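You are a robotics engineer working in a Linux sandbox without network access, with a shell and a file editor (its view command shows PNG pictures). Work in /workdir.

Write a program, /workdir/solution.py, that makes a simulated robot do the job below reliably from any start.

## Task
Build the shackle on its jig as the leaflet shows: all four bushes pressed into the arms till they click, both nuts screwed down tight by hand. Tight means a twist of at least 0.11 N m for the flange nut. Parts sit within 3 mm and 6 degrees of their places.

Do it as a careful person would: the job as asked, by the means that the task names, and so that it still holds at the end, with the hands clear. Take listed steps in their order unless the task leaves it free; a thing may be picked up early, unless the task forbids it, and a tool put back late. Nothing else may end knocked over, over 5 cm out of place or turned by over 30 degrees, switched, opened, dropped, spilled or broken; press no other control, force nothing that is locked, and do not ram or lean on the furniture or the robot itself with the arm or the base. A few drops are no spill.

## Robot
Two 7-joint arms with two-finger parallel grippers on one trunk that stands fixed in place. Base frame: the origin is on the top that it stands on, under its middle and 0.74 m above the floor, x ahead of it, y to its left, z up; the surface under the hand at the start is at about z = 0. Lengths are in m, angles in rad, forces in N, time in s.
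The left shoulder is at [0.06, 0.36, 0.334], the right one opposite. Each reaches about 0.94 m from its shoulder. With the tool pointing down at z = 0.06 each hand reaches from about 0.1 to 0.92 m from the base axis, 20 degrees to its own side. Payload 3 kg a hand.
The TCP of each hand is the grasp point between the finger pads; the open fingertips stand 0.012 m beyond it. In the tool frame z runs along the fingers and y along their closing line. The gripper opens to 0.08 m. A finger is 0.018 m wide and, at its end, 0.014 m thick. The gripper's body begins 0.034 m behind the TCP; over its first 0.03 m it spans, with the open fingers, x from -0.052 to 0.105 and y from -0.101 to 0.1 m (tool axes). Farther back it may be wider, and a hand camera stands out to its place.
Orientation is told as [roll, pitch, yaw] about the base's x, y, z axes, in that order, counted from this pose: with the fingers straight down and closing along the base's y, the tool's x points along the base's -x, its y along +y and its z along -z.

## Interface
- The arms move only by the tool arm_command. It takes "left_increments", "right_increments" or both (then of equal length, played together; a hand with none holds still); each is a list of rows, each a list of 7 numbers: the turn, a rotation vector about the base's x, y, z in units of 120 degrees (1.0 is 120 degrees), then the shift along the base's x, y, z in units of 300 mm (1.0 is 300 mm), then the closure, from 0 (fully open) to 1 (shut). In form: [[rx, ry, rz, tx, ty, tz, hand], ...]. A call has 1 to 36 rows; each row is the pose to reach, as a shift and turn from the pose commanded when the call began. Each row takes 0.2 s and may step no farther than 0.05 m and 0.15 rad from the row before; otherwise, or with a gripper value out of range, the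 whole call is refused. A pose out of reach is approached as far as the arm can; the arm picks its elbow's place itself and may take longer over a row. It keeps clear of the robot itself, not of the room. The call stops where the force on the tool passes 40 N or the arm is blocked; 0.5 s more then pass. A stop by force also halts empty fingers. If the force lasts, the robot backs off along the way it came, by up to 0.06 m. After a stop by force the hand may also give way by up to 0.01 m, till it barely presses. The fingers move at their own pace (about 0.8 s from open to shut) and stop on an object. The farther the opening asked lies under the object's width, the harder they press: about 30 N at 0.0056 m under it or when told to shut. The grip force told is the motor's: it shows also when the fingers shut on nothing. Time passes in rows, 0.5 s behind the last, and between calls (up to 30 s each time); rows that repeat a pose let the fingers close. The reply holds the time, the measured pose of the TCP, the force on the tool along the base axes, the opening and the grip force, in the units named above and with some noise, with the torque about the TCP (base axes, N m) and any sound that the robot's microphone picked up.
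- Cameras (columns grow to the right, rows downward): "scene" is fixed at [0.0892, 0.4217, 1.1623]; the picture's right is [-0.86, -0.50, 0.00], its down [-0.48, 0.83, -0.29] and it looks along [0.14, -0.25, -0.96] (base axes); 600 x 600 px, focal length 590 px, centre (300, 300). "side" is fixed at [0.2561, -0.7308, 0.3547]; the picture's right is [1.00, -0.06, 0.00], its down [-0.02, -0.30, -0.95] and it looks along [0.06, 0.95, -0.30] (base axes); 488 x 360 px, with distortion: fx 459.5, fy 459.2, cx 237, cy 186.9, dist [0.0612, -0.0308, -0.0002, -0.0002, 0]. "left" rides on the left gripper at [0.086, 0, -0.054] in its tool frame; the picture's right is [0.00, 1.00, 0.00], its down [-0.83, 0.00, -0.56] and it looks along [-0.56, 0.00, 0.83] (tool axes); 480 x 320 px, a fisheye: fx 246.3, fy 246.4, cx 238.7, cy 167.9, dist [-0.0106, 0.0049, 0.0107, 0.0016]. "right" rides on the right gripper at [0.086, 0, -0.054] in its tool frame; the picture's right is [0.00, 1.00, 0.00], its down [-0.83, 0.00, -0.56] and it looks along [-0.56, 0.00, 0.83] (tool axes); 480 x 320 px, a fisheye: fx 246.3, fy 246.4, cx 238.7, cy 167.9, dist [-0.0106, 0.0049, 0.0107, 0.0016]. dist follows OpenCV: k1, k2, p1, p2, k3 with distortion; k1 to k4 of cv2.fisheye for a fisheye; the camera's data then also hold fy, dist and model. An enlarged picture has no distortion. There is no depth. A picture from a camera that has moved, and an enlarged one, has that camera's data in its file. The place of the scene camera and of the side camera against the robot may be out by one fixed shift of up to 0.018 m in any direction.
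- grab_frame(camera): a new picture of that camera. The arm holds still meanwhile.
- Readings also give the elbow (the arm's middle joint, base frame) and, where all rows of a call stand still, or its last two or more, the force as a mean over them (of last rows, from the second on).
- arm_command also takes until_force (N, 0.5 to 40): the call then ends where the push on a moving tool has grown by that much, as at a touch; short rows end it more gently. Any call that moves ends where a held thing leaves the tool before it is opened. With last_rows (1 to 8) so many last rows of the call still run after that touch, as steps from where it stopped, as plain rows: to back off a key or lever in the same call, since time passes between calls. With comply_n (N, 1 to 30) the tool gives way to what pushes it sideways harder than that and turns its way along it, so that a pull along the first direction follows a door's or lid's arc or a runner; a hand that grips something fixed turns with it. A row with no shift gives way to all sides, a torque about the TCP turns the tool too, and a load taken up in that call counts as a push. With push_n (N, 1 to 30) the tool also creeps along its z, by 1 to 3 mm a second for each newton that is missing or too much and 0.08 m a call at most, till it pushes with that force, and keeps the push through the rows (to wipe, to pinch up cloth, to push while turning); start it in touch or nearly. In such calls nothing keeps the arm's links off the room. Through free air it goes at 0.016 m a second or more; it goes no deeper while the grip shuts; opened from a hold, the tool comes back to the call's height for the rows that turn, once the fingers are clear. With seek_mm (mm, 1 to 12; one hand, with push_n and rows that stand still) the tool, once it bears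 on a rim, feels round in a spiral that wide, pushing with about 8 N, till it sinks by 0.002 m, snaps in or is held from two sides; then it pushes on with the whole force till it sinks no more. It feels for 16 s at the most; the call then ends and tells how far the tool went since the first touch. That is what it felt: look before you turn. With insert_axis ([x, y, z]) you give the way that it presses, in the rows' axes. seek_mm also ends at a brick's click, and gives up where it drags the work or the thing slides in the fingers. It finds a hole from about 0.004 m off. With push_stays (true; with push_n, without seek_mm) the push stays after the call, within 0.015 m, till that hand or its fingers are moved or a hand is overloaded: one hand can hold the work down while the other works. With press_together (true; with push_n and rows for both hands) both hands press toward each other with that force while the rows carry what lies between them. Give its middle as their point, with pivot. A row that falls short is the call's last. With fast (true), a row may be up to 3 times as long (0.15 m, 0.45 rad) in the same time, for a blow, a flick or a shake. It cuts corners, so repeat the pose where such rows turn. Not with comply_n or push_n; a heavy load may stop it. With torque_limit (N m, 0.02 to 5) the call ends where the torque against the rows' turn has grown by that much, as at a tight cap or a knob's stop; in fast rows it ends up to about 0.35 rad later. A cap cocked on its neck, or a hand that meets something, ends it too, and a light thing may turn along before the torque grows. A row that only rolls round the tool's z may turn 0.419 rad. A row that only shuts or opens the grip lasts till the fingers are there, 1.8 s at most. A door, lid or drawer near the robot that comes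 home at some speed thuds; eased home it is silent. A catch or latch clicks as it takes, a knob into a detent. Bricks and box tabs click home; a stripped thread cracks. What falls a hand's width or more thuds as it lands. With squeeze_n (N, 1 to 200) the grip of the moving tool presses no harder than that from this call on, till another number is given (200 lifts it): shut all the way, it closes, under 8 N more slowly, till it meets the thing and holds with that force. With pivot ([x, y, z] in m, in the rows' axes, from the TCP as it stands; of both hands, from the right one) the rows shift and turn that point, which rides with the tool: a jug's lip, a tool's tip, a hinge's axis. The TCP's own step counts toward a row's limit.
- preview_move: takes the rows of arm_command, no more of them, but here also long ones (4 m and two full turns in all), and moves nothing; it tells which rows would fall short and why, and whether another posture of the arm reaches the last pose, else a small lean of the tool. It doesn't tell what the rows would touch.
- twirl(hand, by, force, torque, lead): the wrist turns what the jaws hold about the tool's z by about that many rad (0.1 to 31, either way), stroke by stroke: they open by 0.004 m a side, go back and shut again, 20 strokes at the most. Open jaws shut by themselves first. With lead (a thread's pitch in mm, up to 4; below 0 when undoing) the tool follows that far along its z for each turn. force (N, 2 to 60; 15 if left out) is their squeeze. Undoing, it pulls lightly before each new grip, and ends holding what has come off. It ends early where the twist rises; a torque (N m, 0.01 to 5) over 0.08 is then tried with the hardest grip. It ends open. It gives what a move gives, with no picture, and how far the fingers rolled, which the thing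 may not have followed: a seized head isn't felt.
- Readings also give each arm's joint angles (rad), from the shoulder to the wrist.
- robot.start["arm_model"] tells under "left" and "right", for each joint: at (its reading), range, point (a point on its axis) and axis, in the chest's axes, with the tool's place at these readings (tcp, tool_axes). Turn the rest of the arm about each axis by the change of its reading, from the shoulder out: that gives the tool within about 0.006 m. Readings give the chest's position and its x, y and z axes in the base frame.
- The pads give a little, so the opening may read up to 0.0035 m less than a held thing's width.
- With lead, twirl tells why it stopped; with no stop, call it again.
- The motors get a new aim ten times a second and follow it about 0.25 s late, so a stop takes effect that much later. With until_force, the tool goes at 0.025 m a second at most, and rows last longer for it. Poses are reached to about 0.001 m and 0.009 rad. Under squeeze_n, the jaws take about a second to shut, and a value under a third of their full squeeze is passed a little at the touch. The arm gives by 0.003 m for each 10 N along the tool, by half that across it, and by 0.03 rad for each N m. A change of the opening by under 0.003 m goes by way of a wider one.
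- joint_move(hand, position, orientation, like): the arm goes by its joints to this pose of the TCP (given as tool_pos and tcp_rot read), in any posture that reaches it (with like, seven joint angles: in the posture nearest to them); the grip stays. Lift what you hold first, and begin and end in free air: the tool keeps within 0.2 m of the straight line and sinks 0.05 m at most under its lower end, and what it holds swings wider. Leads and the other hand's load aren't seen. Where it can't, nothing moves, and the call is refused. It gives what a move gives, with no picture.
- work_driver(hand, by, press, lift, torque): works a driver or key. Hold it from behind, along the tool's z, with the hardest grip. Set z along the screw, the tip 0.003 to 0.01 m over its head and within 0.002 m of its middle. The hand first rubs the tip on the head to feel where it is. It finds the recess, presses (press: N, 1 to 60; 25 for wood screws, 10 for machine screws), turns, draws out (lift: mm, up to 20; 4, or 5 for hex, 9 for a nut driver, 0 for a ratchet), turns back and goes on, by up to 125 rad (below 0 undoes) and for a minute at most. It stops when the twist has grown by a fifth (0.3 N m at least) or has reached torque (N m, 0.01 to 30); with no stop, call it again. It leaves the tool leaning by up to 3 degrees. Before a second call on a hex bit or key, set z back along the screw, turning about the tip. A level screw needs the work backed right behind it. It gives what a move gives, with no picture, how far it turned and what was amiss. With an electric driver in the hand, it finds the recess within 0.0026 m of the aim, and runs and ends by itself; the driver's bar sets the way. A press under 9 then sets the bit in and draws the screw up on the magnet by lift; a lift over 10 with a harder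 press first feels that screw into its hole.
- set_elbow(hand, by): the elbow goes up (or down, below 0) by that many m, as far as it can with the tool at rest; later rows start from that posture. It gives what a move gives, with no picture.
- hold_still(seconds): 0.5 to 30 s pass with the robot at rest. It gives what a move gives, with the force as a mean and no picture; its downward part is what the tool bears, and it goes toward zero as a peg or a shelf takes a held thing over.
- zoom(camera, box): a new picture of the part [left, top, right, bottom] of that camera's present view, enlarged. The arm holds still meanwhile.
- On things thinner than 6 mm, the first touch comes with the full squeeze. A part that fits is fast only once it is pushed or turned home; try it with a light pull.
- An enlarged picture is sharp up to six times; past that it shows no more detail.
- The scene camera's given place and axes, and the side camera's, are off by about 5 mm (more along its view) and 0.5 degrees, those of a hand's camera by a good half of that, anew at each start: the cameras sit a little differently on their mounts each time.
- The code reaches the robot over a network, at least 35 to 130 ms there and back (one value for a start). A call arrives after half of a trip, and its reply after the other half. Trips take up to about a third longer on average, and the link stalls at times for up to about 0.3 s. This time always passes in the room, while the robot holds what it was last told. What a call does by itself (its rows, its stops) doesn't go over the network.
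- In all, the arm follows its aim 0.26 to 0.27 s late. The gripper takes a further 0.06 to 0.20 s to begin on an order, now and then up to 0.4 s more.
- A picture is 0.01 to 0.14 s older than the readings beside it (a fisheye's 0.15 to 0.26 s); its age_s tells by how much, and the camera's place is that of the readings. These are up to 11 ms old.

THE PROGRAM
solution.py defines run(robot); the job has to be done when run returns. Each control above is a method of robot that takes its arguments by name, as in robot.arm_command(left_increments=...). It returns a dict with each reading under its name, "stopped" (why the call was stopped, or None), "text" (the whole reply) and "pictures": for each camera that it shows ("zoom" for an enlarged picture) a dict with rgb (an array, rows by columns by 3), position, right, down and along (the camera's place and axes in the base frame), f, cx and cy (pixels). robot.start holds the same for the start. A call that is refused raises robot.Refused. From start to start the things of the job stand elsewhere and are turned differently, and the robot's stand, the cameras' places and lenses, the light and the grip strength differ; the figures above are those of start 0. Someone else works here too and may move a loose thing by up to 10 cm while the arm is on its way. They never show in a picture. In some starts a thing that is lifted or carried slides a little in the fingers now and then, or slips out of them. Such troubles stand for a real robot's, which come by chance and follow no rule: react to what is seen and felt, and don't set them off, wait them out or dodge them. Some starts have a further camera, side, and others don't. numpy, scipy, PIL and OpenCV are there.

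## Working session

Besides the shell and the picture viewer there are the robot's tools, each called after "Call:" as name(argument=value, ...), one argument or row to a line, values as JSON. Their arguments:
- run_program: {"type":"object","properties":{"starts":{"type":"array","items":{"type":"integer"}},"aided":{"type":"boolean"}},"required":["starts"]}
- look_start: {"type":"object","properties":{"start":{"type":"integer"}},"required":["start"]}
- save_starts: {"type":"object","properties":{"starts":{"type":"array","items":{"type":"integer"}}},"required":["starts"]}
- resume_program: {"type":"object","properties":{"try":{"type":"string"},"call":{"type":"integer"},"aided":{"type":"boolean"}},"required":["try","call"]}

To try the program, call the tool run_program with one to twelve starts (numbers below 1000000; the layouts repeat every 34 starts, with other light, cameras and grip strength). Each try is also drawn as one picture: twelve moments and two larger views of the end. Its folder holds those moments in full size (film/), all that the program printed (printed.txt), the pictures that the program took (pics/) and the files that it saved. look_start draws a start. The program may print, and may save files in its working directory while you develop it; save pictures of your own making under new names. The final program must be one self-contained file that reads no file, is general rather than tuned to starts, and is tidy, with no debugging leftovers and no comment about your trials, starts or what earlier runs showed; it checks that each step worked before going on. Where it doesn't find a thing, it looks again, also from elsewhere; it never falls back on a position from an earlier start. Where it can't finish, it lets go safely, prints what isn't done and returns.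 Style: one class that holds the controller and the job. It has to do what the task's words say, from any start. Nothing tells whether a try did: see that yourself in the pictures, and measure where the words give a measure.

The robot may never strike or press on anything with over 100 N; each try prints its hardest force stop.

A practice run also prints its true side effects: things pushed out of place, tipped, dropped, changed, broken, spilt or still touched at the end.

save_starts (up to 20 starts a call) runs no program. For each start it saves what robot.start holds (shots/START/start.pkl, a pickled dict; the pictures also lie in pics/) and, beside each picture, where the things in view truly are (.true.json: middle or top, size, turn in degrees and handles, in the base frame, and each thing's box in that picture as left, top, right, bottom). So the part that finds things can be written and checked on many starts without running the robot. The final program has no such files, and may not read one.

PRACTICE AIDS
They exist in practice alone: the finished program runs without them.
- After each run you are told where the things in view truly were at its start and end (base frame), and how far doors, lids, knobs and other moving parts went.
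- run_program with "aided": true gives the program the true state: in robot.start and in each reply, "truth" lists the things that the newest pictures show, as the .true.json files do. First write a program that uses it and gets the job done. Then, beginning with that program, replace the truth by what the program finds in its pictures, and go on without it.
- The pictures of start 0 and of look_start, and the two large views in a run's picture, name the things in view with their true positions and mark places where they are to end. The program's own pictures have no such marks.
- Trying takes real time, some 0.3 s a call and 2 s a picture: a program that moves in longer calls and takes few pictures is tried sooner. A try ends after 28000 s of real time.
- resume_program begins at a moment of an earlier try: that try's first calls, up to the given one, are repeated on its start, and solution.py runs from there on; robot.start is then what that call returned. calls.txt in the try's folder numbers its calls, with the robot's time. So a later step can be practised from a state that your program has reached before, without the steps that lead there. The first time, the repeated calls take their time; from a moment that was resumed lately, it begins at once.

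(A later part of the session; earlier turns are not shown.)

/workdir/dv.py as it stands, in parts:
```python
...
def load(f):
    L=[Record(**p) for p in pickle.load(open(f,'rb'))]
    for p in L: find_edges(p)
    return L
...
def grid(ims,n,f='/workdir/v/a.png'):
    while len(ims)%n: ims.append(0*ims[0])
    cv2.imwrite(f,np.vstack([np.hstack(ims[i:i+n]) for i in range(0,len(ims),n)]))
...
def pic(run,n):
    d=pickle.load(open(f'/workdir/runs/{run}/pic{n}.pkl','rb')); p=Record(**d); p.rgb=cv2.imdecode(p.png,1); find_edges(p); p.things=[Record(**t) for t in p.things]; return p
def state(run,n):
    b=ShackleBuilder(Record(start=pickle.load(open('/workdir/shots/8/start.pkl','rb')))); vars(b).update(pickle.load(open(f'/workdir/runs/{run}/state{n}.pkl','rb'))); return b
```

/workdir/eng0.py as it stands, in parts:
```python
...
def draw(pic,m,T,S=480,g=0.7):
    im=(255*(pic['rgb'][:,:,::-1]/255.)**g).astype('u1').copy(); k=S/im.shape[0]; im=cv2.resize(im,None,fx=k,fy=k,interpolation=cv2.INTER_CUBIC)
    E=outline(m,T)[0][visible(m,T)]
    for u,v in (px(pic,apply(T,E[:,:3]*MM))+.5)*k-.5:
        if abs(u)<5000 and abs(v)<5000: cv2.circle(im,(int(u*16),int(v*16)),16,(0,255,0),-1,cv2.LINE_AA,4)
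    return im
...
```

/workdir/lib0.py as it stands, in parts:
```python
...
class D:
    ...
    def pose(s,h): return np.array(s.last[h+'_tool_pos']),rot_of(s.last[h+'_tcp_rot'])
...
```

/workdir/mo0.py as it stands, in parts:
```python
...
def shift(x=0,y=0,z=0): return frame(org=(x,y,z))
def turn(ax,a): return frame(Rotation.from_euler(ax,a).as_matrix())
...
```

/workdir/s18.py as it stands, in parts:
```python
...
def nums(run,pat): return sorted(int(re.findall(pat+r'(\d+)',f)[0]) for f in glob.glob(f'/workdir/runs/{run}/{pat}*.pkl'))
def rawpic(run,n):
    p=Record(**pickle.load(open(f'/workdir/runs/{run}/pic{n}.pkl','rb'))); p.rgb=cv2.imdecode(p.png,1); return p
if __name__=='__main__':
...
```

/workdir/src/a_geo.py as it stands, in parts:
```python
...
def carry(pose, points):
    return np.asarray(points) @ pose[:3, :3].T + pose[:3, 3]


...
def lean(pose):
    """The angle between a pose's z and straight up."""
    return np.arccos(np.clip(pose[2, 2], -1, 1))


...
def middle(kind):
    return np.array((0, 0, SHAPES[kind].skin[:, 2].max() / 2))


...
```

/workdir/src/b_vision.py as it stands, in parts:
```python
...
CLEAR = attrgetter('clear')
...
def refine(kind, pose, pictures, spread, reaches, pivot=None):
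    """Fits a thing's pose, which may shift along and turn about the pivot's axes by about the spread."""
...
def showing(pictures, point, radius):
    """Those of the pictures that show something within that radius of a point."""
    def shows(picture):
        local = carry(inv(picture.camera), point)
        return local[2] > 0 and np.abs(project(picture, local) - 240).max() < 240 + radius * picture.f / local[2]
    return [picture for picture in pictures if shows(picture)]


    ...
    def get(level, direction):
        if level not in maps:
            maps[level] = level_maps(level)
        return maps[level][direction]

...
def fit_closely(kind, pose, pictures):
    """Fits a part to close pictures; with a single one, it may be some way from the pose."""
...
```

```bash
cd /workdir; grep -v "plan_pick" runs/040_start146/log.txt | cut -c1-190 | head -120
```

```text
#101 t127 c6.7 calibrate [299.84   0.01   0.  ] lean0.0 yaw90.0 [ 1.21  0.86 -2.72] [-0.1 -0.1 -0.4] [1.26 0.06 0.25] [0.2 0.1 0.2]
#101 t127 c11.8 find_loose_parts ji0:0.70 le63:0.51 sp0:0.46 bo0:0.47 sp6:0.62 ar0:0.60 ar0:0.59 nu0:0.67 nu0:0.62 bu0:0.62 bu0:0.60 bu0:0.60 bo0:0.58 bo0:0.56 bu0:0.52
checkpoint 101
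#106 t151 c0.1 inspect bolt [367.81  75.03   0.  ] lean0.0 yaw13.9 d[-0.1   0.03  0.  ] clear0.46
#111 t156 c0.2 inspect bolt [367.94  75.05   0.01] lean0.0 yaw14.2 d[0.13 0.02 0.  ] clear0.40
#115 t162 c0.0 take bolt True 10.9
#118 TROUBLE step 0 the bolt has slipped out of the fingers
#165 t206 c32.4 find_loose_parts ji0:0.70 le63:0.51 sp0:0.46 bo0:0.47 sp6:0.63 ar0:0.59 ar0:0.56 bu0:0.66 bu0:0.63 nu0:0.62 bu0:0.62 nu0:0.61 bu0:0.53 bo0:0.52 bo0:0.24
checkpoint 165
#172 t248 c0.1 inspect bolt [405.81 149.13   0.  ] lean0.0 yaw19.0 d[-0.18 -0.02  0.  ] clear0.48
#176 t252 c0.1 inspect bolt [405.8  149.12   0.  ] lean0.0 yaw19.1 d[ 0.01 -0.02  0.  ] clear0.39
#182 t259 c0.0 take bolt True 11.1
#188 t266 c0.5 check_grip [-0.12 -0.27 -0.1 ] [ 0.2  0.3 15. ] clear0.47
#193 t274 c0.6 check_grip [0.04 0.06 0.05] [-0.  0. -0.] clear0.46
  #198 touch4 [-54.92   0.28  11.66] miss [-0.28  0.08 11.66]
#198 t282 c0.1 put_on 
#203 t286 c0.1 inspect bolt [299.89 -54.84  12.  ] lean0.0 yaw-89.9 d[-0.    0.15  0.  ] clear0.40
checkpoint 203
#207 t295 c0.2 inspect bolt [334.18 236.27  12.  ] lean0.0 yaw0.7 d[ 5.59 -0.29  0.  ] clear0.10
#207 TROUBLE step 1 the bolt is not where it was
#256 t341 c33.7 find_loose_parts ji0:0.70 le63:0.51 sp0:0.46 bo0:0.47 bo0:0.46 sp6:0.60 ar0:0.59 ar0:0.58 nu0:0.66 nu0:0.62 bu0:0.60 bu0:0.60 bu0:0.56 bu0:0.56 bo83:0.35
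checkpoint 256
#261 t381 c0.2 inspect bolt [397.1    3.81  12.21] lean83.8 yaw-120.5 d[-0.73 -0.23 -0.24] clear0.37
#269 t410 c0.1 inspect bolt [397.07   4.4   12.21] lean83.8 yaw-121.5 d[-0.    0.51  0.01] clear0.38
#273 t422 c0.0 take bolt True 10.4
#276 TROUBLE step 1 the bolt has slipped out of the fingers
#324 t467 c32.3 find_loose_parts ji0:0.70 le63:0.51 sp0:0.46 bo0:0.47 bo0:0.46 ar0:0.60 ar0:0.59 sp6:0.57 nu0:0.67 bu0:0.62 nu0:0.62 bu0:0.61 bu0:0.56 bu0:0.54 bo84:0.27
checkpoint 324
#332 t514 c0.2 inspect bolt [392.56 -57.77  13.16] lean85.2 yaw-106.3 d[-0.07 -0.41  0.06] clear0.34
#340 t541 c0.1 inspect bolt [392.96 -58.    12.37] lean84.4 yaw-107.6 d[-0.24  0.19 -0.11] clear0.39
#348 t569 c0.2 inspect bolt [393.12 -57.84  12.22] lean83.7 yaw-110.4 d[0.17 0.22 0.42] clear0.27
#352 t578 c0.0 take bolt True 11.2
#357 t588 c0.7 check_grip [ 0.11 -2.74  0.47] [-18.2  -0.4 -10.5] clear0.44
#361 t593 c0.6 check_grip [-0.09 -0.07  0.  ] [-0.   0.   0.1] clear0.44
  #366 touch4 [54.9   0.23 12.11] miss [-0.1  -0.08 12.09]
#366 t601 c0.1 put_on 
#371 t606 c0.2 inspect bolt [300.13  55.1   12.  ] lean0.0 yaw-149.9 d[0.32 0.1  0.  ] clear0.36
checkpoint 371
#378 t625 c0.1 inspect arm [ 393.87 -218.6    20.  ] lean0.0 yaw92.0 d[-0.12  0.49  0.  ] clear0.49
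#383 t630 c0.2 inspect arm [ 393.87 -218.65   20.01] lean0.1 yaw92.0 d[-0.   -0.05  0.  ] clear0.49
#391 t640 c0.0 take arm True 22.3
#396 t646 c0.4 check_grip [-0.17  0.02  0.26] [-0.   0.4  0. ] clear0.40
  #400 touch7 [-0.06 -0.91 35.86] miss [ 0.94 -0.09  7.84]
  #403 touch7 [ 1.21  0.36 32.34] miss [-0.36  1.21  4.34]
  #406 touch7 [ 2.01  0.09 30.94] miss [-0.06  2.01  2.94]
  #409 touch7 [ 0.31 -0.77 32.44] miss [0.74 0.31 4.44]
  #412 touch7 [-0.59 -0.07 33.34] miss [ 0.04 -0.59  5.34]
  #415 touch7 [ 0.31  0.43 32.24] miss [-0.46  0.31  4.24]
  #418 touch7 [ 1.04  0.32 31.36] miss [-0.36  1.01  3.34]
  #421 touch7 [ 1.16  0.81 31.27] miss [-0.86  1.11  3.24]
  #424 touch7 [ 1.16  0.31 31.37] miss [-0.36  1.11  3.34]
  #427 touch7 [ 1.06 -0.21 31.47] miss [0.14 1.01 3.44]
  #430 touch7 [ 1.26 -0.4  31.37] miss [0.34 1.21 3.34]
  #433 touch7 [ 0.96  0.19 31.27] miss [-0.26  0.91  3.24]
#434 t787 c0.4 put_on 
#434 TROUBLE step 2 the arm does not go on
#438 t795 c0.4 check_grip [-1.13  0.03 -0.47] [-0.1  6.2  0. ] clear0.37
  #440 touch3 [-480.39 -109.81   -0.05] miss [ 0.01 -0.28  5.94]
#442 t802 c1.8 put_down [ 420.7 -491.8]
#494 t854 c11.1 find_loose_parts ji0:0.70 le63:0.51 sp0:0.46 bo0:0.47 bo0:0.46 bo0:0.44 ar0:0.64 sp6:0.58 ar0:0.57 bu0:0.63 nu0:0.62 bu0:0.62 nu0:0.62 bu0:0.60 bu0:0.53
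checkpoint 494
#498 t874 c0.2 inspect arm [ 410.09 -480.41    0.01] lean0.0 yaw135.0 d[ 0.35 -0.68  0.01] clear0.48
#502 t878 c0.1 inspect arm [ 410.22 -480.33    0.01] lean0.0 yaw134.9 d[0.13 0.08 0.  ] clear0.48
#508 t885 c0.0 take arm True 22.2
#513 t896 c0.4 check_grip [-0.14 -0.07  0.1 ] [ 0.   0.2 -0. ] clear0.37
  #517 touch7 [ 0.07  0.22 33.54] miss [-0.21  0.12  5.51]
  #520 touch7 [ 0.47  0.82 31.54] miss [-0.81  0.52  3.51]
  #523 touch7 [ 0.67  0.92 31.04] miss [-0.91  0.72  3.01]
  #526 touch7 [ 0.34  0.92 30.66] miss [-0.91  0.42  2.61]
  #529 touch7 [ 0.57  0.82 31.14] miss [-0.81  0.62  3.11]
  #532 touch7 [ 0.77  0.11 30.11] miss [-0.11  0.92  2.01]
  #535 touch7 [ 0.47  0.81 30.64] miss [-0.71  0.52  2.61]
  #538 touch7 [ 0.77  0.01 30.44] miss [0.09 0.82 2.41]
  #541 touch7 [ 0.6   0.29 30.73] miss [-0.21  0.62  2.71]
  #544 touch7 [ 0.27  0.32 30.64] miss [-0.21  0.32  2.61]
  #547 touch7 [ 0.6  -0.21 30.53] miss [0.29 0.62 2.51]
  #550 touch7 [ 0.93 -0.23 30.17] miss [0.39 1.02 2.11]
#551 t1039 c0.5 put_on 
#551 TROUBLE step 2 the arm does not go on
#555 t1047 c0.3 check_grip [ 0.48 -0.01  0.79] [ 0.  -4.5  0. ] clear0.40
  #557 touch3 [-480.72 -110.52    0.26] miss [ 0.61 -0.7   6.26]
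#559 t1054 c1.0 put_down [ 412.8 -483.6]
#604 t1097 c9.0 find_loose_parts ji0:0.70 le63:0.51 sp0:0.46 bo0:0.47 bo0:0.46 bo0:0.44 ar0:0.65 ar0:0.60 sp7:0.55 nu0:0.67 bu0:0.61 nu0:0.60 bu0:0.58 bu0:0.56 bu0:0.55
checkpoint 604
#608 t1113 c0.2 inspect arm [ 410.65 -480.75    0.02] lean0.0 yaw135.0 d[ 0.53 -0.67  0.02] clear0.48
#612 t1117 c0.1 inspect arm [ 410.8  -480.76    0.04] lean0.0 yaw135.0 d[ 0.15 -0.01  0.03] clear0.45
#620 t1126 c0.0 take arm True 22.4
#625 TROUBLE step 2 the arm has slipped out of the fingers
#674 t1183 c17.7 find_loose_parts ji0:0.70 le63:0.51 sp0:0.46 bo0:0.47 bo0:0.46 bo0:0.44 ar0:0.60 sp6:0.54 nu0:0.65 nu0:0.64 bu0:0.60 bu0:0.60 bu0:0.58 bu0:0.52 ar8:0.62
checkpoint 674
#679 t1211 c0.2 inspect arm [399.61 282.11  19.96] lean0.1 yaw90.9 d[-0.1   0.03 -0.04] clear0.50
#684 t1216 c0.2 inspect arm [399.69 282.05  19.91] lean0.2 yaw90.9 d[ 0.08 -0.08 -0.04] clear0.44
#688 t1222 c0.0 take arm True 22.4
#696 t1233 c0.5 check_grip [ 0.24 -0.09  0.3 ] [ 0.  -0.4  0. ] clear0.39
  #700 touch7 [-0.68  0.74 36.69] miss [-0.72 -0.78  8.74]
  #703 touch7 [ 0.1   0.27 33.7 ] miss [-0.22  0.02  5.74]
  #706 touch7 [-1.18  0.24 34.59] miss [-0.22 -1.28  6.64]
  #709 touch7 [ 0.42  0.04 31.89] miss [-0.02  0.32  3.94]
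  #712 touch7 [-0.2   0.14 31.5 ] miss [-0.12 -0.28  3.54]
  #715 touch7 [-0.    0.44 30.8 ] miss [-0.42 -0.08  2.84]
  #719 touch4 [ 1.05 -0.56 29.88] miss [ 0.58  0.92 17.94]
#719 t1312 c0.3 put_on 
checkpoint 721
#727 t1336 c0.1 inspect bush [187.21 236.15   0.  ] lean0.0 yaw0.0 d[0.06 0.02 0.  ] clear0.54
#731 t1344 c0.1 inspect bush [187.06 236.1    0.  ] lean0.0 yaw0.0 d[-0.16 -0.05  0.  ] clear0.54
#735 t1352 c0.0 take bush True 29.0
#738 DROP step 3 bush [-0.   -0.   17.26]
  #748 touch8 [-59.81  -2.22  75.  ] miss [ 0.03 -1.01 18.94]
#753 t1390 c0.1 inspect arm [300.44   0.22  24.  ] lean0.0 yaw89.9 d[ 0.03 -0.83  0.  ] clear0.23
#757 t1394 c0.1 inspect arm [300.38   0.26  24.01] lean0.0 yaw89.8 d[-0.05  0.04  0.  ] clear0.17
#757 t1394 c1.6 centre_arm 
#757 t1394 c2.4 press []
#757 TROUBLE step 3 the arm is not where it was
#804 t1434 c16.2 find_loose_parts ji0:0.70 le63:0.51 sp0:0.46 bo0:0.47 bo0:0.46 bo0:0.44 ar0:0.17 bu0:0.54 sp6:0.59 bu0:0.64 nu0:0.62 nu0:0.62 bu0:0.61 bu0:0.54 ar7:0.60
checkpoint 804
  #811 touch8 [-58.41  -2.32  75.1 ] miss [ 0.13  0.39 19.04]
#816 t1475 c0.1 inspect arm [300.08   1.33  24.02] lean0.0 yaw89.7 d[-0.3   1.07  0.01] clear0.23
#820 t1479 c0.1 inspect arm [300.05   1.26  24.03] lean0.0 yaw89.7 d[-0.03 -0.08  0.01] clear0.19
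#820 t1479 c2.0 centre_arm 
#820 t1479 c3.1 press []
```

View /workdir/runs/040_start146/film.png

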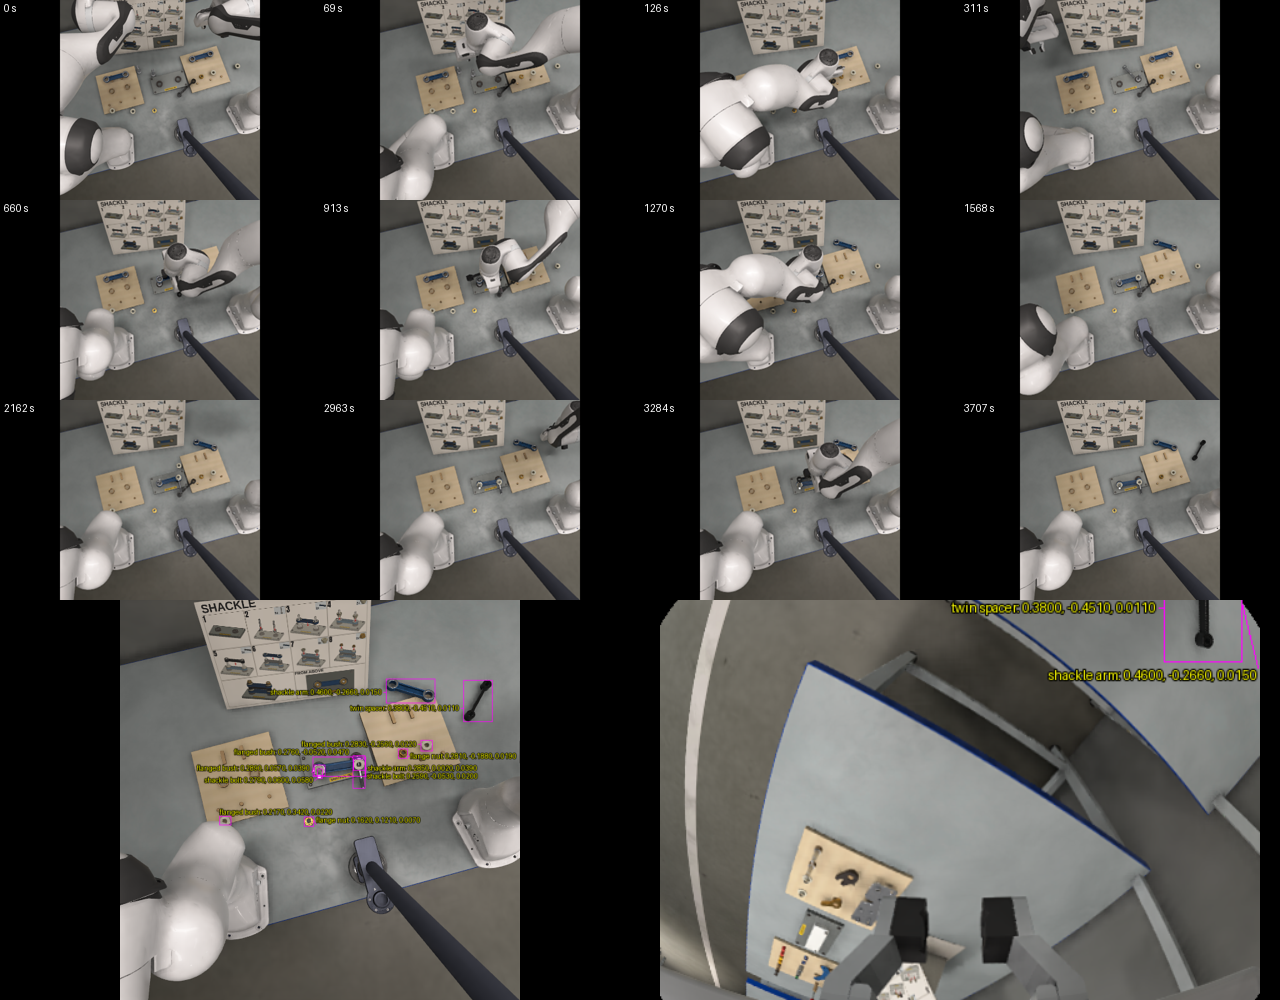

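```bash
cd /workdir; cat sh.py; cat > tt.py <<'E'
from s18 import *
# truth history of a kind: python tt.py run word [lo hi]
run,word=sys.argv[1:3]; lo,hi=(map(int,sys.argv[3:5]) if len(sys.argv)>3 else (0,9999)); last={}
for n in nums(run,'pic'):
    if lo<=n<=hi:
        d=pickle.load(open(f'runs/{run}/pic{n}.pkl','rb'))
        for t in d['truth'] or []:
            if word in t['name']:
                k=t.get('id',t['name']); v=(np.round(1000*np.array(t.get('centre',t.get('middle')))).tolist(), t.get('turn_deg', t.get('turn')))
                if not any(np.abs(np.subtract(v[0],x)).max()<2 for x in last.setdefault(k,[])): last[k].append(v[0]); print(n,k,v,np.round(1000*np.array(t.get('size',0))))
E
python tt.py 040_start146 "shackle bolt"; python tt.py 040_start146 "twin"
```

```text
# sh.py run:n[r] ...  (r = raw, no overlay)
from dv import *
ims=[]; S=int(sys.argv[1]); cols=int(sys.argv[2])
for a in sys.argv[3:]:
    if ':' in a: run,a=a.split(':')
    p=pic(run,a.rstrip('r')); im=draw(p,[] if a[-1]=='r' else [t for t in p.things if t.kind in KIT or t.kind=='jig'],S); cv2.putText(im,a,(3,14),0,.5,(0,0,255)); ims.append(im)
grid(ims,cols)
9 shackle bolt ([406.0, 149.0, 46.0], None) [27. 27. 92.]
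9 shackle bolt ([368.0, 75.0, 46.0], None) [27. 27. 92.]
122 shackle bolt ([356.0, -15.0, 17.0], None) [27. 27. 92.]
188 shackle bolt ([300.0, -54.0, 94.0], None) [27. 27. 92.]
203 shackle bolt ([300.0, -55.0, 58.0], None) [27. 27. 92.]
280 shackle bolt ([263.0, -57.0, 29.0], None) [27. 27. 92.]
280 shackle bolt ([371.0, -98.0, 17.0], None) [27. 27. 92.]
357 shackle bolt ([298.0, 55.0, 93.0], None) [27. 27. 92.]
371 shackle bolt ([300.0, 55.0, 58.0], None) [27. 27. 92.]
438 shackle bolt ([263.0, -54.0, 28.0], None) [27. 27. 92.]
727 shackle bolt ([264.0, -52.0, 28.0], None) [27. 27. 92.]
1360 shackle bolt ([300.0, 57.0, 58.0], None) [27. 27. 92.]
1378 shackle bolt ([259.0, -52.0, 20.0], None) [27. 27. 92.]
1378 shackle bolt ([292.0, 60.0, 59.0], None) [27. 27. 92.]
1485 shackle bolt ([279.0, 60.0, 58.0], None) [27. 27. 92.]
9 twin spacer ([238.0, -85.0, 18.0], None) [136.  25.  22.]
1378 twin spacer ([493.0, 464.0, 11.0], None) [136.  25.  22.]
1440 twin spacer ([300.0, 1.0, 141.0], None) [136.  25.  22.]
1485 twin spacer ([426.0, 164.0, 21.0], None) [136.  25.  22.]
1590 twin spacer ([471.0, -451.0, 21.0], None) [136.  25.  22.]
1601 twin spacer ([471.0, -451.0, 11.0], None) [136.  25.  22.]
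1704 twin spacer ([470.0, -450.0, 24.0], None) [136.  25.  22.]
1782 twin spacer ([473.0, -447.0, 11.0], None) [136.  25.  22.]
1843 twin spacer ([299.0, -1.0, 141.0], None) [136.  25.  22.]
1886 twin spacer ([469.0, -450.0, 18.0], None) [136.  25.  22.]
1897 twin spacer ([470.0, -449.0, 11.0], None) [136.  25.  22.]
2000 twin spacer ([382.0, -450.0, 18.0], None) [136.  25.  22.]
2012 twin spacer ([383.0, -448.0, 11.0], None) [136.  25.  22.]
2117 twin spacer ([380.0, -449.0, 26.0], None) [136.  25.  22.]
2129 twin spacer ([380.0, -450.0, 11.0], None) [136.  25.  22.]
2188 twin spacer ([380.0, -451.0, 25.0], None) [136.  25.  22.]
```

```bash
cd /workdir; awk '$1>=256 && $1<=281' runs/040_start146/texts.txt | cut -c1-260; grep -n "^#2[5-7][0-9] " runs/040_start146/log.txt | cut -c1-160; python sh.py 420 3 040_start146:261 269 396 261r 269r 396r
```

```text
257 preview_move ok
258 arm_command {'right_increments': 25} 377.0 right [ 409.7 -107.3  159.6] [-0.1, 0.4, -0.8] 0.0222 
259 arm_command {'right_increments': 10} 379.7 right [364.  -12.5 119.4] [0.7, 0.3, 0.3] 0.0222 
260 hold_still {'seconds': 0.5} 380.7 right [364.  -12.5 119.4] [0.5, 0.2, -0.3] 0.0222 
262 preview_move ok
263 arm_command {'right_increments': 24} 395.9 right [ 349.9 -569.7  290.5] [0.6, -0.1, -0.2] 0.0222 
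264 arm_command {'right_increments': 19} 400.3 right [ 141.  -819.8  399.6] [0.1, -0.1, -0.5] 0.0222 
265 preview_move ok
266 arm_command {'left_increments': 29} 407.4 left [338.9 -22.5  65.2] [0.8, 0.5, 0.0] 0.0218 
267 arm_command {'left_increments': 2} 408.5 left [337.5 -24.   67.2] [0.3, 0.2, 0.0] 0.0218 
268 hold_still {'seconds': 0.5} 409.6 right [ 141.2 -819.6  399.4] [0.6, 0.4, 0.4] 0.0222 
270 preview_move ok
271 arm_command {'left_increments': 2} 419.0 left [336.7 -23.8  67. ] [-0.2, 0.0, -0.2] 0.0218 
272 arm_command {'left_increments': 8, 'until_force': 6} 421.2 left [332.2 -26.3  26.4] [0.3, 0.0, -0.4] 0.0218 
273 arm_command {'left_increments': 2} 422.4 left [332.1 -26.3  26.4] [-0.3, -0.1, 0.9] 0.0104 
274 arm_command {'left_increments': 2} 423.4 left [333.3 -24.8  40.8] [0.2, 0.3, -1.1] 0.0104 
275 preview_move ok
276 arm_command {'left_increments': 29} 427.8 left [335.4  -8.  137.6] [-0.5, -0.2, -0.9] 0.0001 stopped in row 9 (left hand): the held thing left the tool; the commanded pose is now the measured one
277 preview_move ok
278 arm_command {'left_increments': 12} 431.2 left [391.3 101.3 387.9] [0.6, 0.4, 0.0] 0.0001 
279 hold_still {'seconds': 0.5} 432.2 right [ 141.3 -819.5  399.4] [-0.5, -0.2, -0.5] 0.0222 
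28:#256 t341 c33.7 find_loose_parts ji0:0.70 le63:0.51 sp0:0.46 bo0:0.47 bo0:0.46 sp6:0.60 ar0:0.59 ar0:0.58 nu0:0.66 nu0:0.62 bu0:0.60 bu0:0.60 bu0:0.56 bu0:0.
30:#256 t341 c8.0 plan_pick right w12 tilt3 rel80 cost2.79
31:#261 t381 c0.2 inspect bolt [397.1    3.81  12.21] lean83.8 yaw-120.5 d[-0.73 -0.23 -0.24] clear0.37
32:#261 t381 c9.0 plan_pick left w12 tilt6 rel90 cost4.41
33:#269 t410 c0.1 inspect bolt [397.07   4.4   12.21] lean83.8 yaw-121.5 d[-0.    0.51  0.01] clear0.38
34:#269 t410 c8.1 plan_pick left w12 tilt6 rel90 cost3.59
35:#273 t422 c0.0 take bolt True 10.4
36:#276 TROUBLE step 1 the bolt has slipped out of the fingers
```

View /workdir/v/a.png

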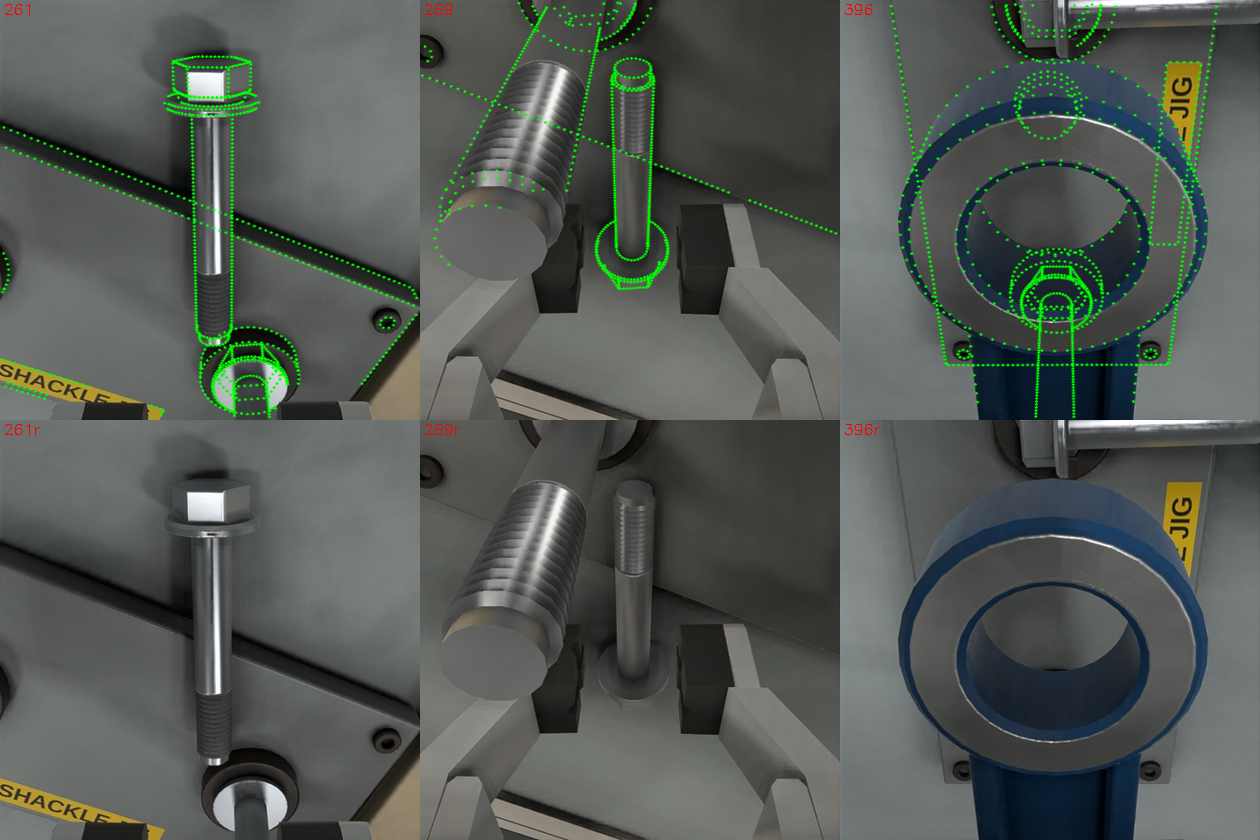

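```bash
cd /workdir; grep -v "plan_pick" runs/040_start141/log.txt | cut -c1-250 | sed -n '/DROP step 9/,$p' | head -16; echo; grep -v "plan_pick" runs/040_start166/log.txt | cut -c1-250 | sed -n '/DROP step 5/,$p' | head -34; python tt.py 040_start166 twin
```

```text
#912 DROP step 9 nut [30.95 21.   20.71]
#914 TROUBLE step 9 the nut has slipped out of the fingers
#963 t1563 c5.1 find_loose_parts ji0:0.71 le63:0.52 sp0:0.48 bo0:0.48 ar0:0.39 bu0:0.45 bo0:0.46 bo0:0.46 sp0:0.28 bu0:0.51 ar0:0.35 bu0:0.52 bu0:0.47 nu0:0.76 nu0:0.62
checkpoint 963
#970 t1608 c0.2 inspect nut [329.77 -39.14  12.  ] lean0.0 yaw29.5 d[-0.25  0.53  0.  ] clear0.76
#974 t1640 c0.2 inspect nut [329.77 -39.14  12.  ] lean0.0 yaw23.4 d[-0. -0.  0.] clear-0.01
#974 TROUBLE step 9 the nut is not where it was
#1020 t1681 c4.9 find_loose_parts ji0:0.71 le63:0.52 sp0:0.48 bo0:0.48 ar0:0.39 bu0:0.45 bo0:0.46 bo0:0.46 sp0:0.28 bu0:0.51 ar0:0.35 bu0:0.52 bu0:0.47 nu0:0.68 nu0:0.66
checkpoint 1020
#1027 t1723 c0.2 inspect nut [329.92 -39.6   12.  ] lean0.0 yaw28.6 d[ 0.18 -0.06  0.  ] clear0.76
#1032 t1759 c3.5 inspect nut [329.92 -39.6   12.  ] lean0.0 yaw29.4 d[0.01 0.   0.  ] clear-0.20
#1032 TROUBLE step 9 the nut is not where it was
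#1081 t1815 c7.9 find_loose_parts ji0:0.71 le63:0.52 sp0:0.48 bo0:0.48 ar0:0.39 bu0:0.45 bo0:0.46 bo0:0.46 sp0:0.28 bu0:0.51 ar0:0.35 bu0:0.52 bu0:0.47 nu0:0.70 nu0:0.67
checkpoint 1081
#1085 t1852 c0.3 inspect nut [330.18 -39.77  12.  ] lean0.0 yaw28.0 d[ 0.29 -0.25  0.  ] clear0.76
#1089 t1886 c3.4 inspect nut [330.18 -39.77  12.  ] lean0.0 yaw29.5 d[0.01 0.01 0.  ] clear-0.13

#502 DROP step 5 spacer [ -2.86 -22.63   7.02]
#504 TROUBLE step 5 the spacer has slipped out of the fingers
#551 t938 c48.3 find_loose_parts ji0:0.65 le63:0.44 sp0:0.49 bo0:0.46 bo0:0.46 bo0:0.46 ar0:0.39 bu0:0.46 bu0:0.50 ar0:0.67 nu0:0.69 nu0:0.64 bu0:0.58 bu180:0.55 sp83:0.26
checkpoint 551
#557 t982 c0.2 inspect spacer [231.32 -89.13  20.22] lean82.8 yaw139.2 d[-2.11  0.55  0.04] clear-0.00
#557 TROUBLE step 5 the spacer is not where it was
#599 t1013 c15.4 find_loose_parts ji0:0.65 le63:0.44 sp0:0.49 bo0:0.46 bo0:0.46 bo0:0.46 ar0:0.39 bu0:0.46 bu0:0.50 ar0:0.68 nu0:0.67 nu0:0.62 bu180:0.55 bu0:0.50 sp80:0.40
checkpoint 599
#606 t1045 c0.1 inspect spacer [231.57 -87.59  13.76] lean79.5 yaw139.6 d[ 0.59 -0.25 -0.19] clear0.31
#606 t1045 c23.0 plan_slide left [267.39 -94.94  44.17] lean0.0 yaw-97.5 open0 pushedFalse way [25.  0.]
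#610 t1076 c0.1 inspect spacer [231.54 -87.57  14.08] lean79.4 yaw139.7 d[-0.07  0.05  0.34] clear0.27
  #612 touch2 [-95.17  31.71  45.6 ] miss [ 0.81 -0.36 10.43]
#658 t1123 c42.4 find_loose_parts ji0:0.65 le63:0.44 sp0:0.49 bo0:0.46 bo0:0.46 bo0:0.46 ar0:0.39 bu0:0.46 bu0:0.50 ar0:0.69 nu0:0.69 nu0:0.62 bu180:0.56 bu0:0.53 sp88:0.18
#658 t1123 c69.1 slide 
#665 t1171 c0.1 inspect spacer [252.61 -75.77  23.3 ] lean90.9 yaw120.3 d[ 0.22 -2.55  0.02] clear0.20
#665 TROUBLE step 5 the spacer is not where it was
#710 t1216 c46.8 find_loose_parts ji0:0.65 le63:0.44 sp0:0.49 bo0:0.46 bo0:0.46 bo0:0.46 ar0:0.39 bu0:0.46 bu0:0.50 ar0:0.65 nu0:0.69 nu0:0.63 bu0:0.57 bu180:0.55 sp87:0.28
checkpoint 710
#710 t1216 c31.8 plan_slide left [232.05 -21.33  51.36] lean0.0 yaw180.0 open0 pushedFalse way [-70.   0.]
#717 t1262 c0.1 inspect spacer [273.07 -64.72  19.39] lean86.3 yaw-60.4 d[ 2.15 -2.92  0.27] clear0.12
#717 t1262 c32.5 slide 
#717 TROUBLE step 5 the spacer is not where it was
#762 t1304 c42.5 find_loose_parts ji0:0.65 le63:0.44 sp0:0.49 bo0:0.46 bo0:0.46 bo0:0.46 ar0:0.39 bu0:0.46 bu0:0.50 ar0:0.69 nu0:0.66 nu0:0.64 bu180:0.55 bu0:0.50
checkpoint 762
#762 TROUBLE step 5 no loose spacer is to be seen
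#810 t1378 c55.7 find_loose_parts ji0:0.65 le63:0.44 sp0:0.49 bo0:0.46 bo0:0.46 bo0:0.46 ar0:0.39 bu0:0.46 bu0:0.50 ar0:0.68 nu0:0.70 nu0:0.64 bu180:0.57 bu0:0.54 sp88:0.23
checkpoint 810
#817 t1427 c0.2 inspect spacer [252.47 -75.15  22.37] lean88.9 yaw120.6 d[-0.46 -1.63  0.07] clear0.22
#821 t1431 c0.1 inspect spacer [252.29 -75.43  22.7 ] lean92.0 yaw120.4 d[-0.16 -0.32 -0.25] clear0.13
#821 TROUBLE step 5 the spacer is not where it was
#866 t1477 c56.5 find_loose_parts ji0:0.65 le63:0.44 sp0:0.49 bo0:0.46 bo0:0.46 bo0:0.46 ar0:0.39 bu0:0.46 bu0:0.50 ar0:0.66 nu0:0.68 nu0:0.63 bu0:0.57 bu180:0.55 sp87:0.31
checkpoint 866
#866 plan_slide failed
#866 t1477 c41.8 slide 
8 twin spacer ([162.0, -27.0, 11.0], None) [136.  25.  22.]
483 twin spacer ([440.0, 60.0, 24.0], None) [136.  25.  22.]
491 twin spacer ([440.0, 60.0, 11.0], None) [136.  25.  22.]
508 twin spacer ([238.0, -79.0, 17.0], None) [136.  25.  22.]
618 twin spacer ([260.0, -70.0, 19.0], None) [136.  25.  22.]
```

```bash
cd /workdir; grep -v "checkpoint" runs/040_start107/log.txt | cut -c1-230 | sed -n '/DROP step 8/,$p' | head -50; python tt.py 040_start107 bush 1000 2000
```

```text
1000 flanged bush ([218.0, 318.0, 10.0], None) [30. 29. 20.]
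1000 flanged bush ([300.0, 56.0, 36.0], None) [30. 29. 20.]
1000 flanged bush ([300.0, -54.0, 36.0], None) [30. 29. 20.]
1000 flanged bush ([64.0, 222.0, -728.0], None) [30. 29. 20.]
1121 flanged bush ([242.0, -147.0, 17.0], None) [30. 29. 20.]
1187 flanged bush ([450.0, 14.0, 201.0], None) [30. 29. 20.]
1199 flanged bush ([299.0, -56.0, 141.0], None) [30. 29. 20.]
1216 flanged bush ([301.0, -55.0, 80.0], None) [30. 29. 20.]
```

```bash
cd /workdir; grep "DROP\|TROUBLE" runs/040_start107/log.txt | head -14; python tt.py 040_start107 bush 0 1000;  grep -v "checkpoint" runs/040_start107/log.txt | cut -c1-230 | awk '{n=substr($1,2)+0} n>1216 && n<1420'; python sh.py 400 4 040_start141:970 974 974r 1032r 040_start166:557 606 665 821
```

```text
#141 TROUBLE step 0 the bolt has slipped out of the fingers
#209 TROUBLE step 0 the bolt has slipped out of the fingers
#307 TROUBLE step 1 the bolt has slipped out of the fingers
#392 DROP step 1 bolt [-9.18 10.63 10.98]
#394 TROUBLE step 1 the bolt has slipped out of the fingers
#534 DROP step 3 bush [-36.01  17.92   2.31]
#536 TROUBLE step 3 the bush has slipped out of the fingers
#640 DROP step 4 bush [-22.37  14.26  11.94]
#642 TROUBLE step 4 the bush has slipped out of the fingers
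#751 DROP step 5 spacer [ 29.18 -13.76   0.94]
#753 TROUBLE step 5 the spacer has slipped out of the fingers
#894 DROP step 6 arm [56.59 19.71  3.77]
#896 TROUBLE step 6 the arm has slipped out of the fingers
#1017 TROUBLE step 6 the arm has slipped out of the fingers
8 flanged bush ([218.0, 318.0, 10.0], None) [30. 29. 20.]
8 flanged bush ([160.0, 247.0, 10.0], None) [30. 29. 20.]
8 flanged bush ([360.0, -236.0, 22.0], None) [30. 29. 20.]
8 flanged bush ([416.0, -373.0, 10.0], None) [30. 29. 20.]
542 flanged bush ([264.0, -37.0, 22.0], None) [30. 29. 20.]
606 flanged bush ([300.0, -55.0, 141.0], None) [30. 29. 20.]
625 flanged bush ([299.0, -55.0, 36.0], None) [30. 29. 20.]
650 flanged bush ([64.0, 222.0, -728.0], None) [30. 29. 20.]
713 flanged bush ([300.0, 55.0, 139.0], None) [30. 29. 20.]
717 flanged bush ([301.0, 55.0, 142.0], None) [30. 29. 20.]
737 flanged bush ([301.0, 55.0, 36.0], None) [30. 29. 20.]
#1221 t2076 c0.2 inspect bush [346.07 316.41  39.37] lean176.8 yaw100.0 d[-0.2   0.19  0.08] clear0.31
#1221 t2076 c5.3 plan_pick left w20 tilt17 rel160 cost0.93
#1226 t2088 c0.0 take bush False 29.9
#1227 TROUBLE step 8 the fingers did not get the bush
#1271 t2129 c26.6 find_loose_parts ji0:0.72 le63:0.55 sp0:0.49 bo0:0.47 bo0:0.43 ar0:0.39 bo0:0.46 bu0:0.47 bu0:0.53 sp0:0.30 ar0:0.35 bu0:0.48 nu0:0.72 nu0:0.67 bu178:0.26
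#1271 t2129 c6.8 plan_pick left w30 tilt22 rel160 cost1.83
#1276 t2166 c0.3 inspect bush [347.66 316.33  39.03] lean178.2 yaw39.6 d[-0.36  0.8  -0.51] clear0.51
#1276 t2166 c5.2 plan_pick left w20 tilt21 rel160 cost0.84
#1281 t2176 c0.2 inspect bush [347.32 316.29  38.97] lean178.3 yaw39.7 d[-0.14 -0.02 -0.07] clear0.30
#1281 t2176 c5.5 plan_pick left w20 tilt20 rel160 cost0.90
#1288 t2189 c0.0 take bush False 30.2
#1289 TROUBLE step 8 the fingers did not get the bush
#1337 t2238 c24.3 find_loose_parts ji0:0.72 le63:0.55 sp0:0.49 bo0:0.47 bo0:0.43 ar0:0.39 bo0:0.46 bu0:0.47 bu0:0.53 sp0:0.30 ar0:0.35 bu0:0.48 nu0:0.66 nu0:0.60 bu177:0.21
#1337 t2238 c6.6 plan_pick left w30 tilt13 rel170 cost1.68
#1344 t2282 c0.3 inspect bush [351.04 230.42  20.65] lean2.2 yaw-40.1 d[-4.01  4.19  0.08] clear0.45
#1344 t2282 c1.6 plan_pick left w30 tilt12 rel10 cost0.44
#1349 t2288 c2.5 inspect bush [351.34 230.19  40.28] lean180.0 yaw180.0 d[-0.03 -0.07 -0.36] clear0.33
#1349 t2288 c5.4 plan_pick left w20 tilt10 rel170 cost0.84
#1353 t2300 c0.2 inspect bush [351.19 229.96  40.28] lean180.0 yaw180.0 d[-0.15 -0.23 -0.  ] clear0.31
#1353 t2300 c4.4 plan_pick left w20 tilt10 rel170 cost0.75
#1358 t2310 c0.0 take bush False 29.8
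#1359 TROUBLE step 8 the fingers did not get the bush
#1406 t2352 c22.5 find_loose_parts ji0:0.72 le63:0.55 sp0:0.49 bo0:0.47 bo0:0.43 ar0:0.39 bo0:0.46 bu0:0.47 bu0:0.53 sp0:0.30 ar0:0.35 bu0:0.48 nu0:0.71 nu0:0.65 bu179:0.22
#1406 t2352 c8.8 plan_pick left w20 tilt19 rel160 cost1.70
#1411 t2393 c2.6 inspect bush [354.6  313.69  38.84] lean179.0 yaw-80.2 d[ 4.31 -6.83 -0.01] clear0.26
#1411 t2393 c3.3 plan_pick left w20 tilt19 rel160 cost0.80
#1415 t2402 c2.1 inspect bush [354.6  313.62  38.83] lean179.0 yaw-80.2 d[-0.   -0.07 -0.01] clear0.13
#1415 TROUBLE step 8 the bush is not where it was
```

View /workdir/v/a.png

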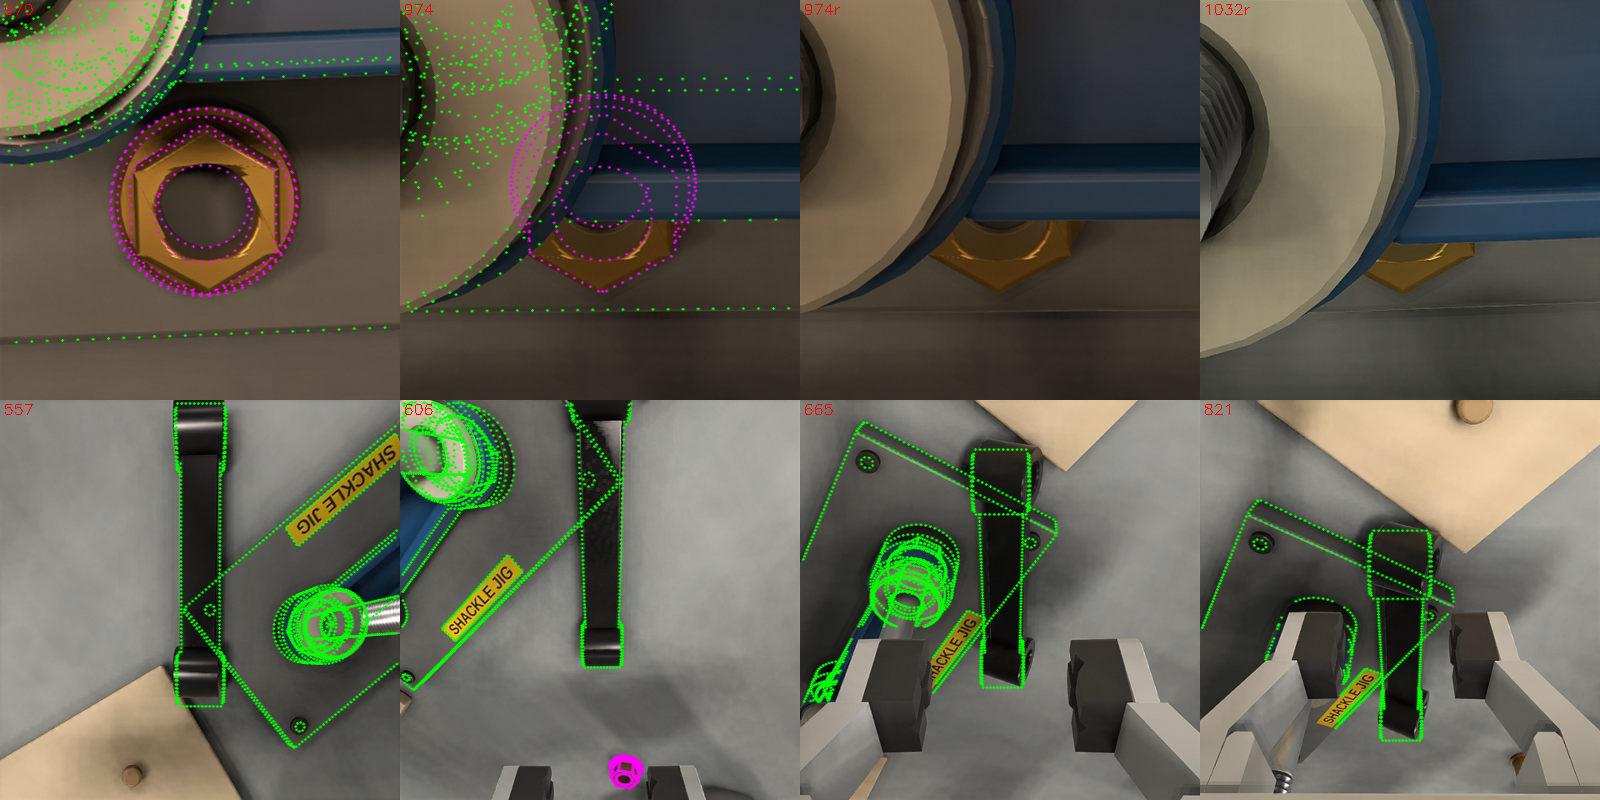

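```bash
cd /workdir; cat > s31.py <<'E'
from s18 import *
for run in sorted(os.listdir('runs')):
    if run[:3] not in ('039','040'): continue
    S=nums(run,'state'); out=[]
    for l in list(open(f'runs/{run}/log.txt'))[2:]:
        if 'find_loose_parts' in l and 'failed' not in l:
            n=int(l.split()[0][1:])
            if n not in S: continue
            b=state(run,n)
            if not 0<len(b.built)<=2 and not (len(b.built)>6 and not any(o.startswith('F') for o in out)): continue
            P=[pic(run,k) for k in [k for k in nums(run,'pic') if k<=n][-24:]]
            out.append(('F' if len(b.built)>2 else '')+f'{n}:'+'/'.join(f"{refine('bolt',t.pose,showing(P,t.pose[:3,3],25),(1,1,1e-3,1e-5,1e-5,1e-3),(1.5,1,1)).clear:.2f}" for t in b.built[:2]))
    print(run,*out,flush=True)
E
python s31.py
```

```text
039_start106 F623:0.18/0.02
039_start107 319:0.53/0.48 F615:0.22/0.17
039_start108 F546:0.08/0.03
039_start110 273:0.54 364:0.54 432:0.59 666:0.52/0.53 F1045:0.11/0.04
039_start111 650:0.62 F1205:0.02/0.11
039_start113 314:0.55
039_start114
039_start125
039_start130 238:0.59 F497:0.02/0.16
039_start135 217:0.54/0.54 281:0.58/0.53 F825:0.09/0.22
040_start107 356:0.64 443:0.64 F1163:0.05/0.06
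040_start108 277:0.58/0.62 F737:0.06/0.02
040_start111 253:0.53 305:0.58 361:0.63 486:0.55 F745:0.06/0.05
040_start114 F668:0.02/0.01
040_start140 248:0.55 F651:-0.06/0.09
040_start141 F745:0.02/0.01
040_start143 265:0.63/0.59 F588:0.04/0.04
040_start146 256:0.52 324:0.02 494:-0.02/0.63 604:-0.02/0.54 674:0.03/0.59
040_start155 323:0.54
040_start166 283:0.48/0.52
```

```bash
cd /workdir; cat > s32.py <<'E'
from s18 import *
run='040_start166'
def wide(kind,pose,pictures):
    pivot=shift(*carry(pose,middle(kind)))
    starts=[shift(z=z)@pivot@turn(ax,a)@inv(pivot)@pose for z in (-5,0,5) for ax,a in (('x',0),('x',.15),('x',-.15),('y',.15),('y',-.15))]
    R=[refine(kind,s,pictures,(4,4,4,.15,.15,.1),(3,2,2,1.5,1,.7,.5,.4)) for s in starts]
    return sorted(R,key=CLEAR)[::-1]
out=[]
for ns in ((557,),(606,),(610,),(665,),(717,),(817,),(817,821)):
    P=[pic(run,n) for n in ns]; t=[t for t in P[0].things if t.kind=='spacer'][0]
    tr=[1000*np.array(x['centre']) for x in P[-1].truth if 'twin' in x['name']]
    a=fit_closely('spacer',t.pose,P); t0=time.time(); R=wide('spacer',a.pose,P)
    f=lambda r:f'{r.clear:.2f} {carry(r.pose,middle("spacer")).round(1)} x^z{np.degrees(np.arcsin(r.pose[2,0])):.0f} lean{np.degrees(lean(r.pose)):.0f}'
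    print(ns,tr,'|',f(a),'|',f(R[0]),'|',f(R[2]),round(time.time()-t0,1))
    out.append(draw(P[-1],[R[0]],400))
grid(out,4)
E
python s32.py
```

```text
(557,) [array([238., -79.,  17.])] | -0.00 [238.3 -80.7  21.4] x^z-8 lean83 | 0.39 [237.9 -78.9  12.9] x^z-9 lean81 | 0.38 [237.9 -79.   13.5] x^z-11 lean80 0.3
(606,) [array([238., -79.,  17.])] | 0.31 [238.6 -79.3  15.7] x^z-1 lean80 | 0.40 [239.1 -79.   12.7] x^z3 lean76 | 0.39 [238.8 -78.8  13.1] x^z2 lean77 0.3
(610,) [array([238., -79.,  17.])] | 0.27 [238.5 -79.3  16.1] x^z-2 lean79 | 0.46 [237.9 -79.7  17.1] x^z-3 lean79 | 0.46 [237.9 -79.7  17.1] x^z-3 lean79 0.3
(665,) [array([260., -70.,  19.])] | 0.20 [262.1 -70.2  23.1] x^z-1 lean91 | 0.25 [261.6 -69.5  18.4] x^z-1 lean93 | 0.24 [262.1 -69.6  18.5] x^z3 lean91 0.2
(717,) [array([260., -70.,  19.])] | 0.12 [263.6 -70.2  20.1] x^z-5 lean86 | 0.26 [262.4 -70.1  21.9] x^z0 lean74 | 0.23 [262.4 -69.   24.9] x^z-7 lean70 0.3
(817,) [array([260., -70.,  19.])] | 0.22 [261.9 -69.6  22.6] x^z-0 lean89 | 0.25 [262.2 -70.6  22.6] x^z0 lean92 | 0.23 [261.6 -69.7  18.9] x^z-1 lean92 0.3
(817, 821) [array([260., -70.,  19.])] | 0.12 [262.2 -68.5  22.2] x^z-1 lean89 | 0.32 [261.9 -70.5  19.9] x^z-1 lean94 | 0.29 [262.1 -70.5  22.3] x^z-0 lean94 0.6
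```

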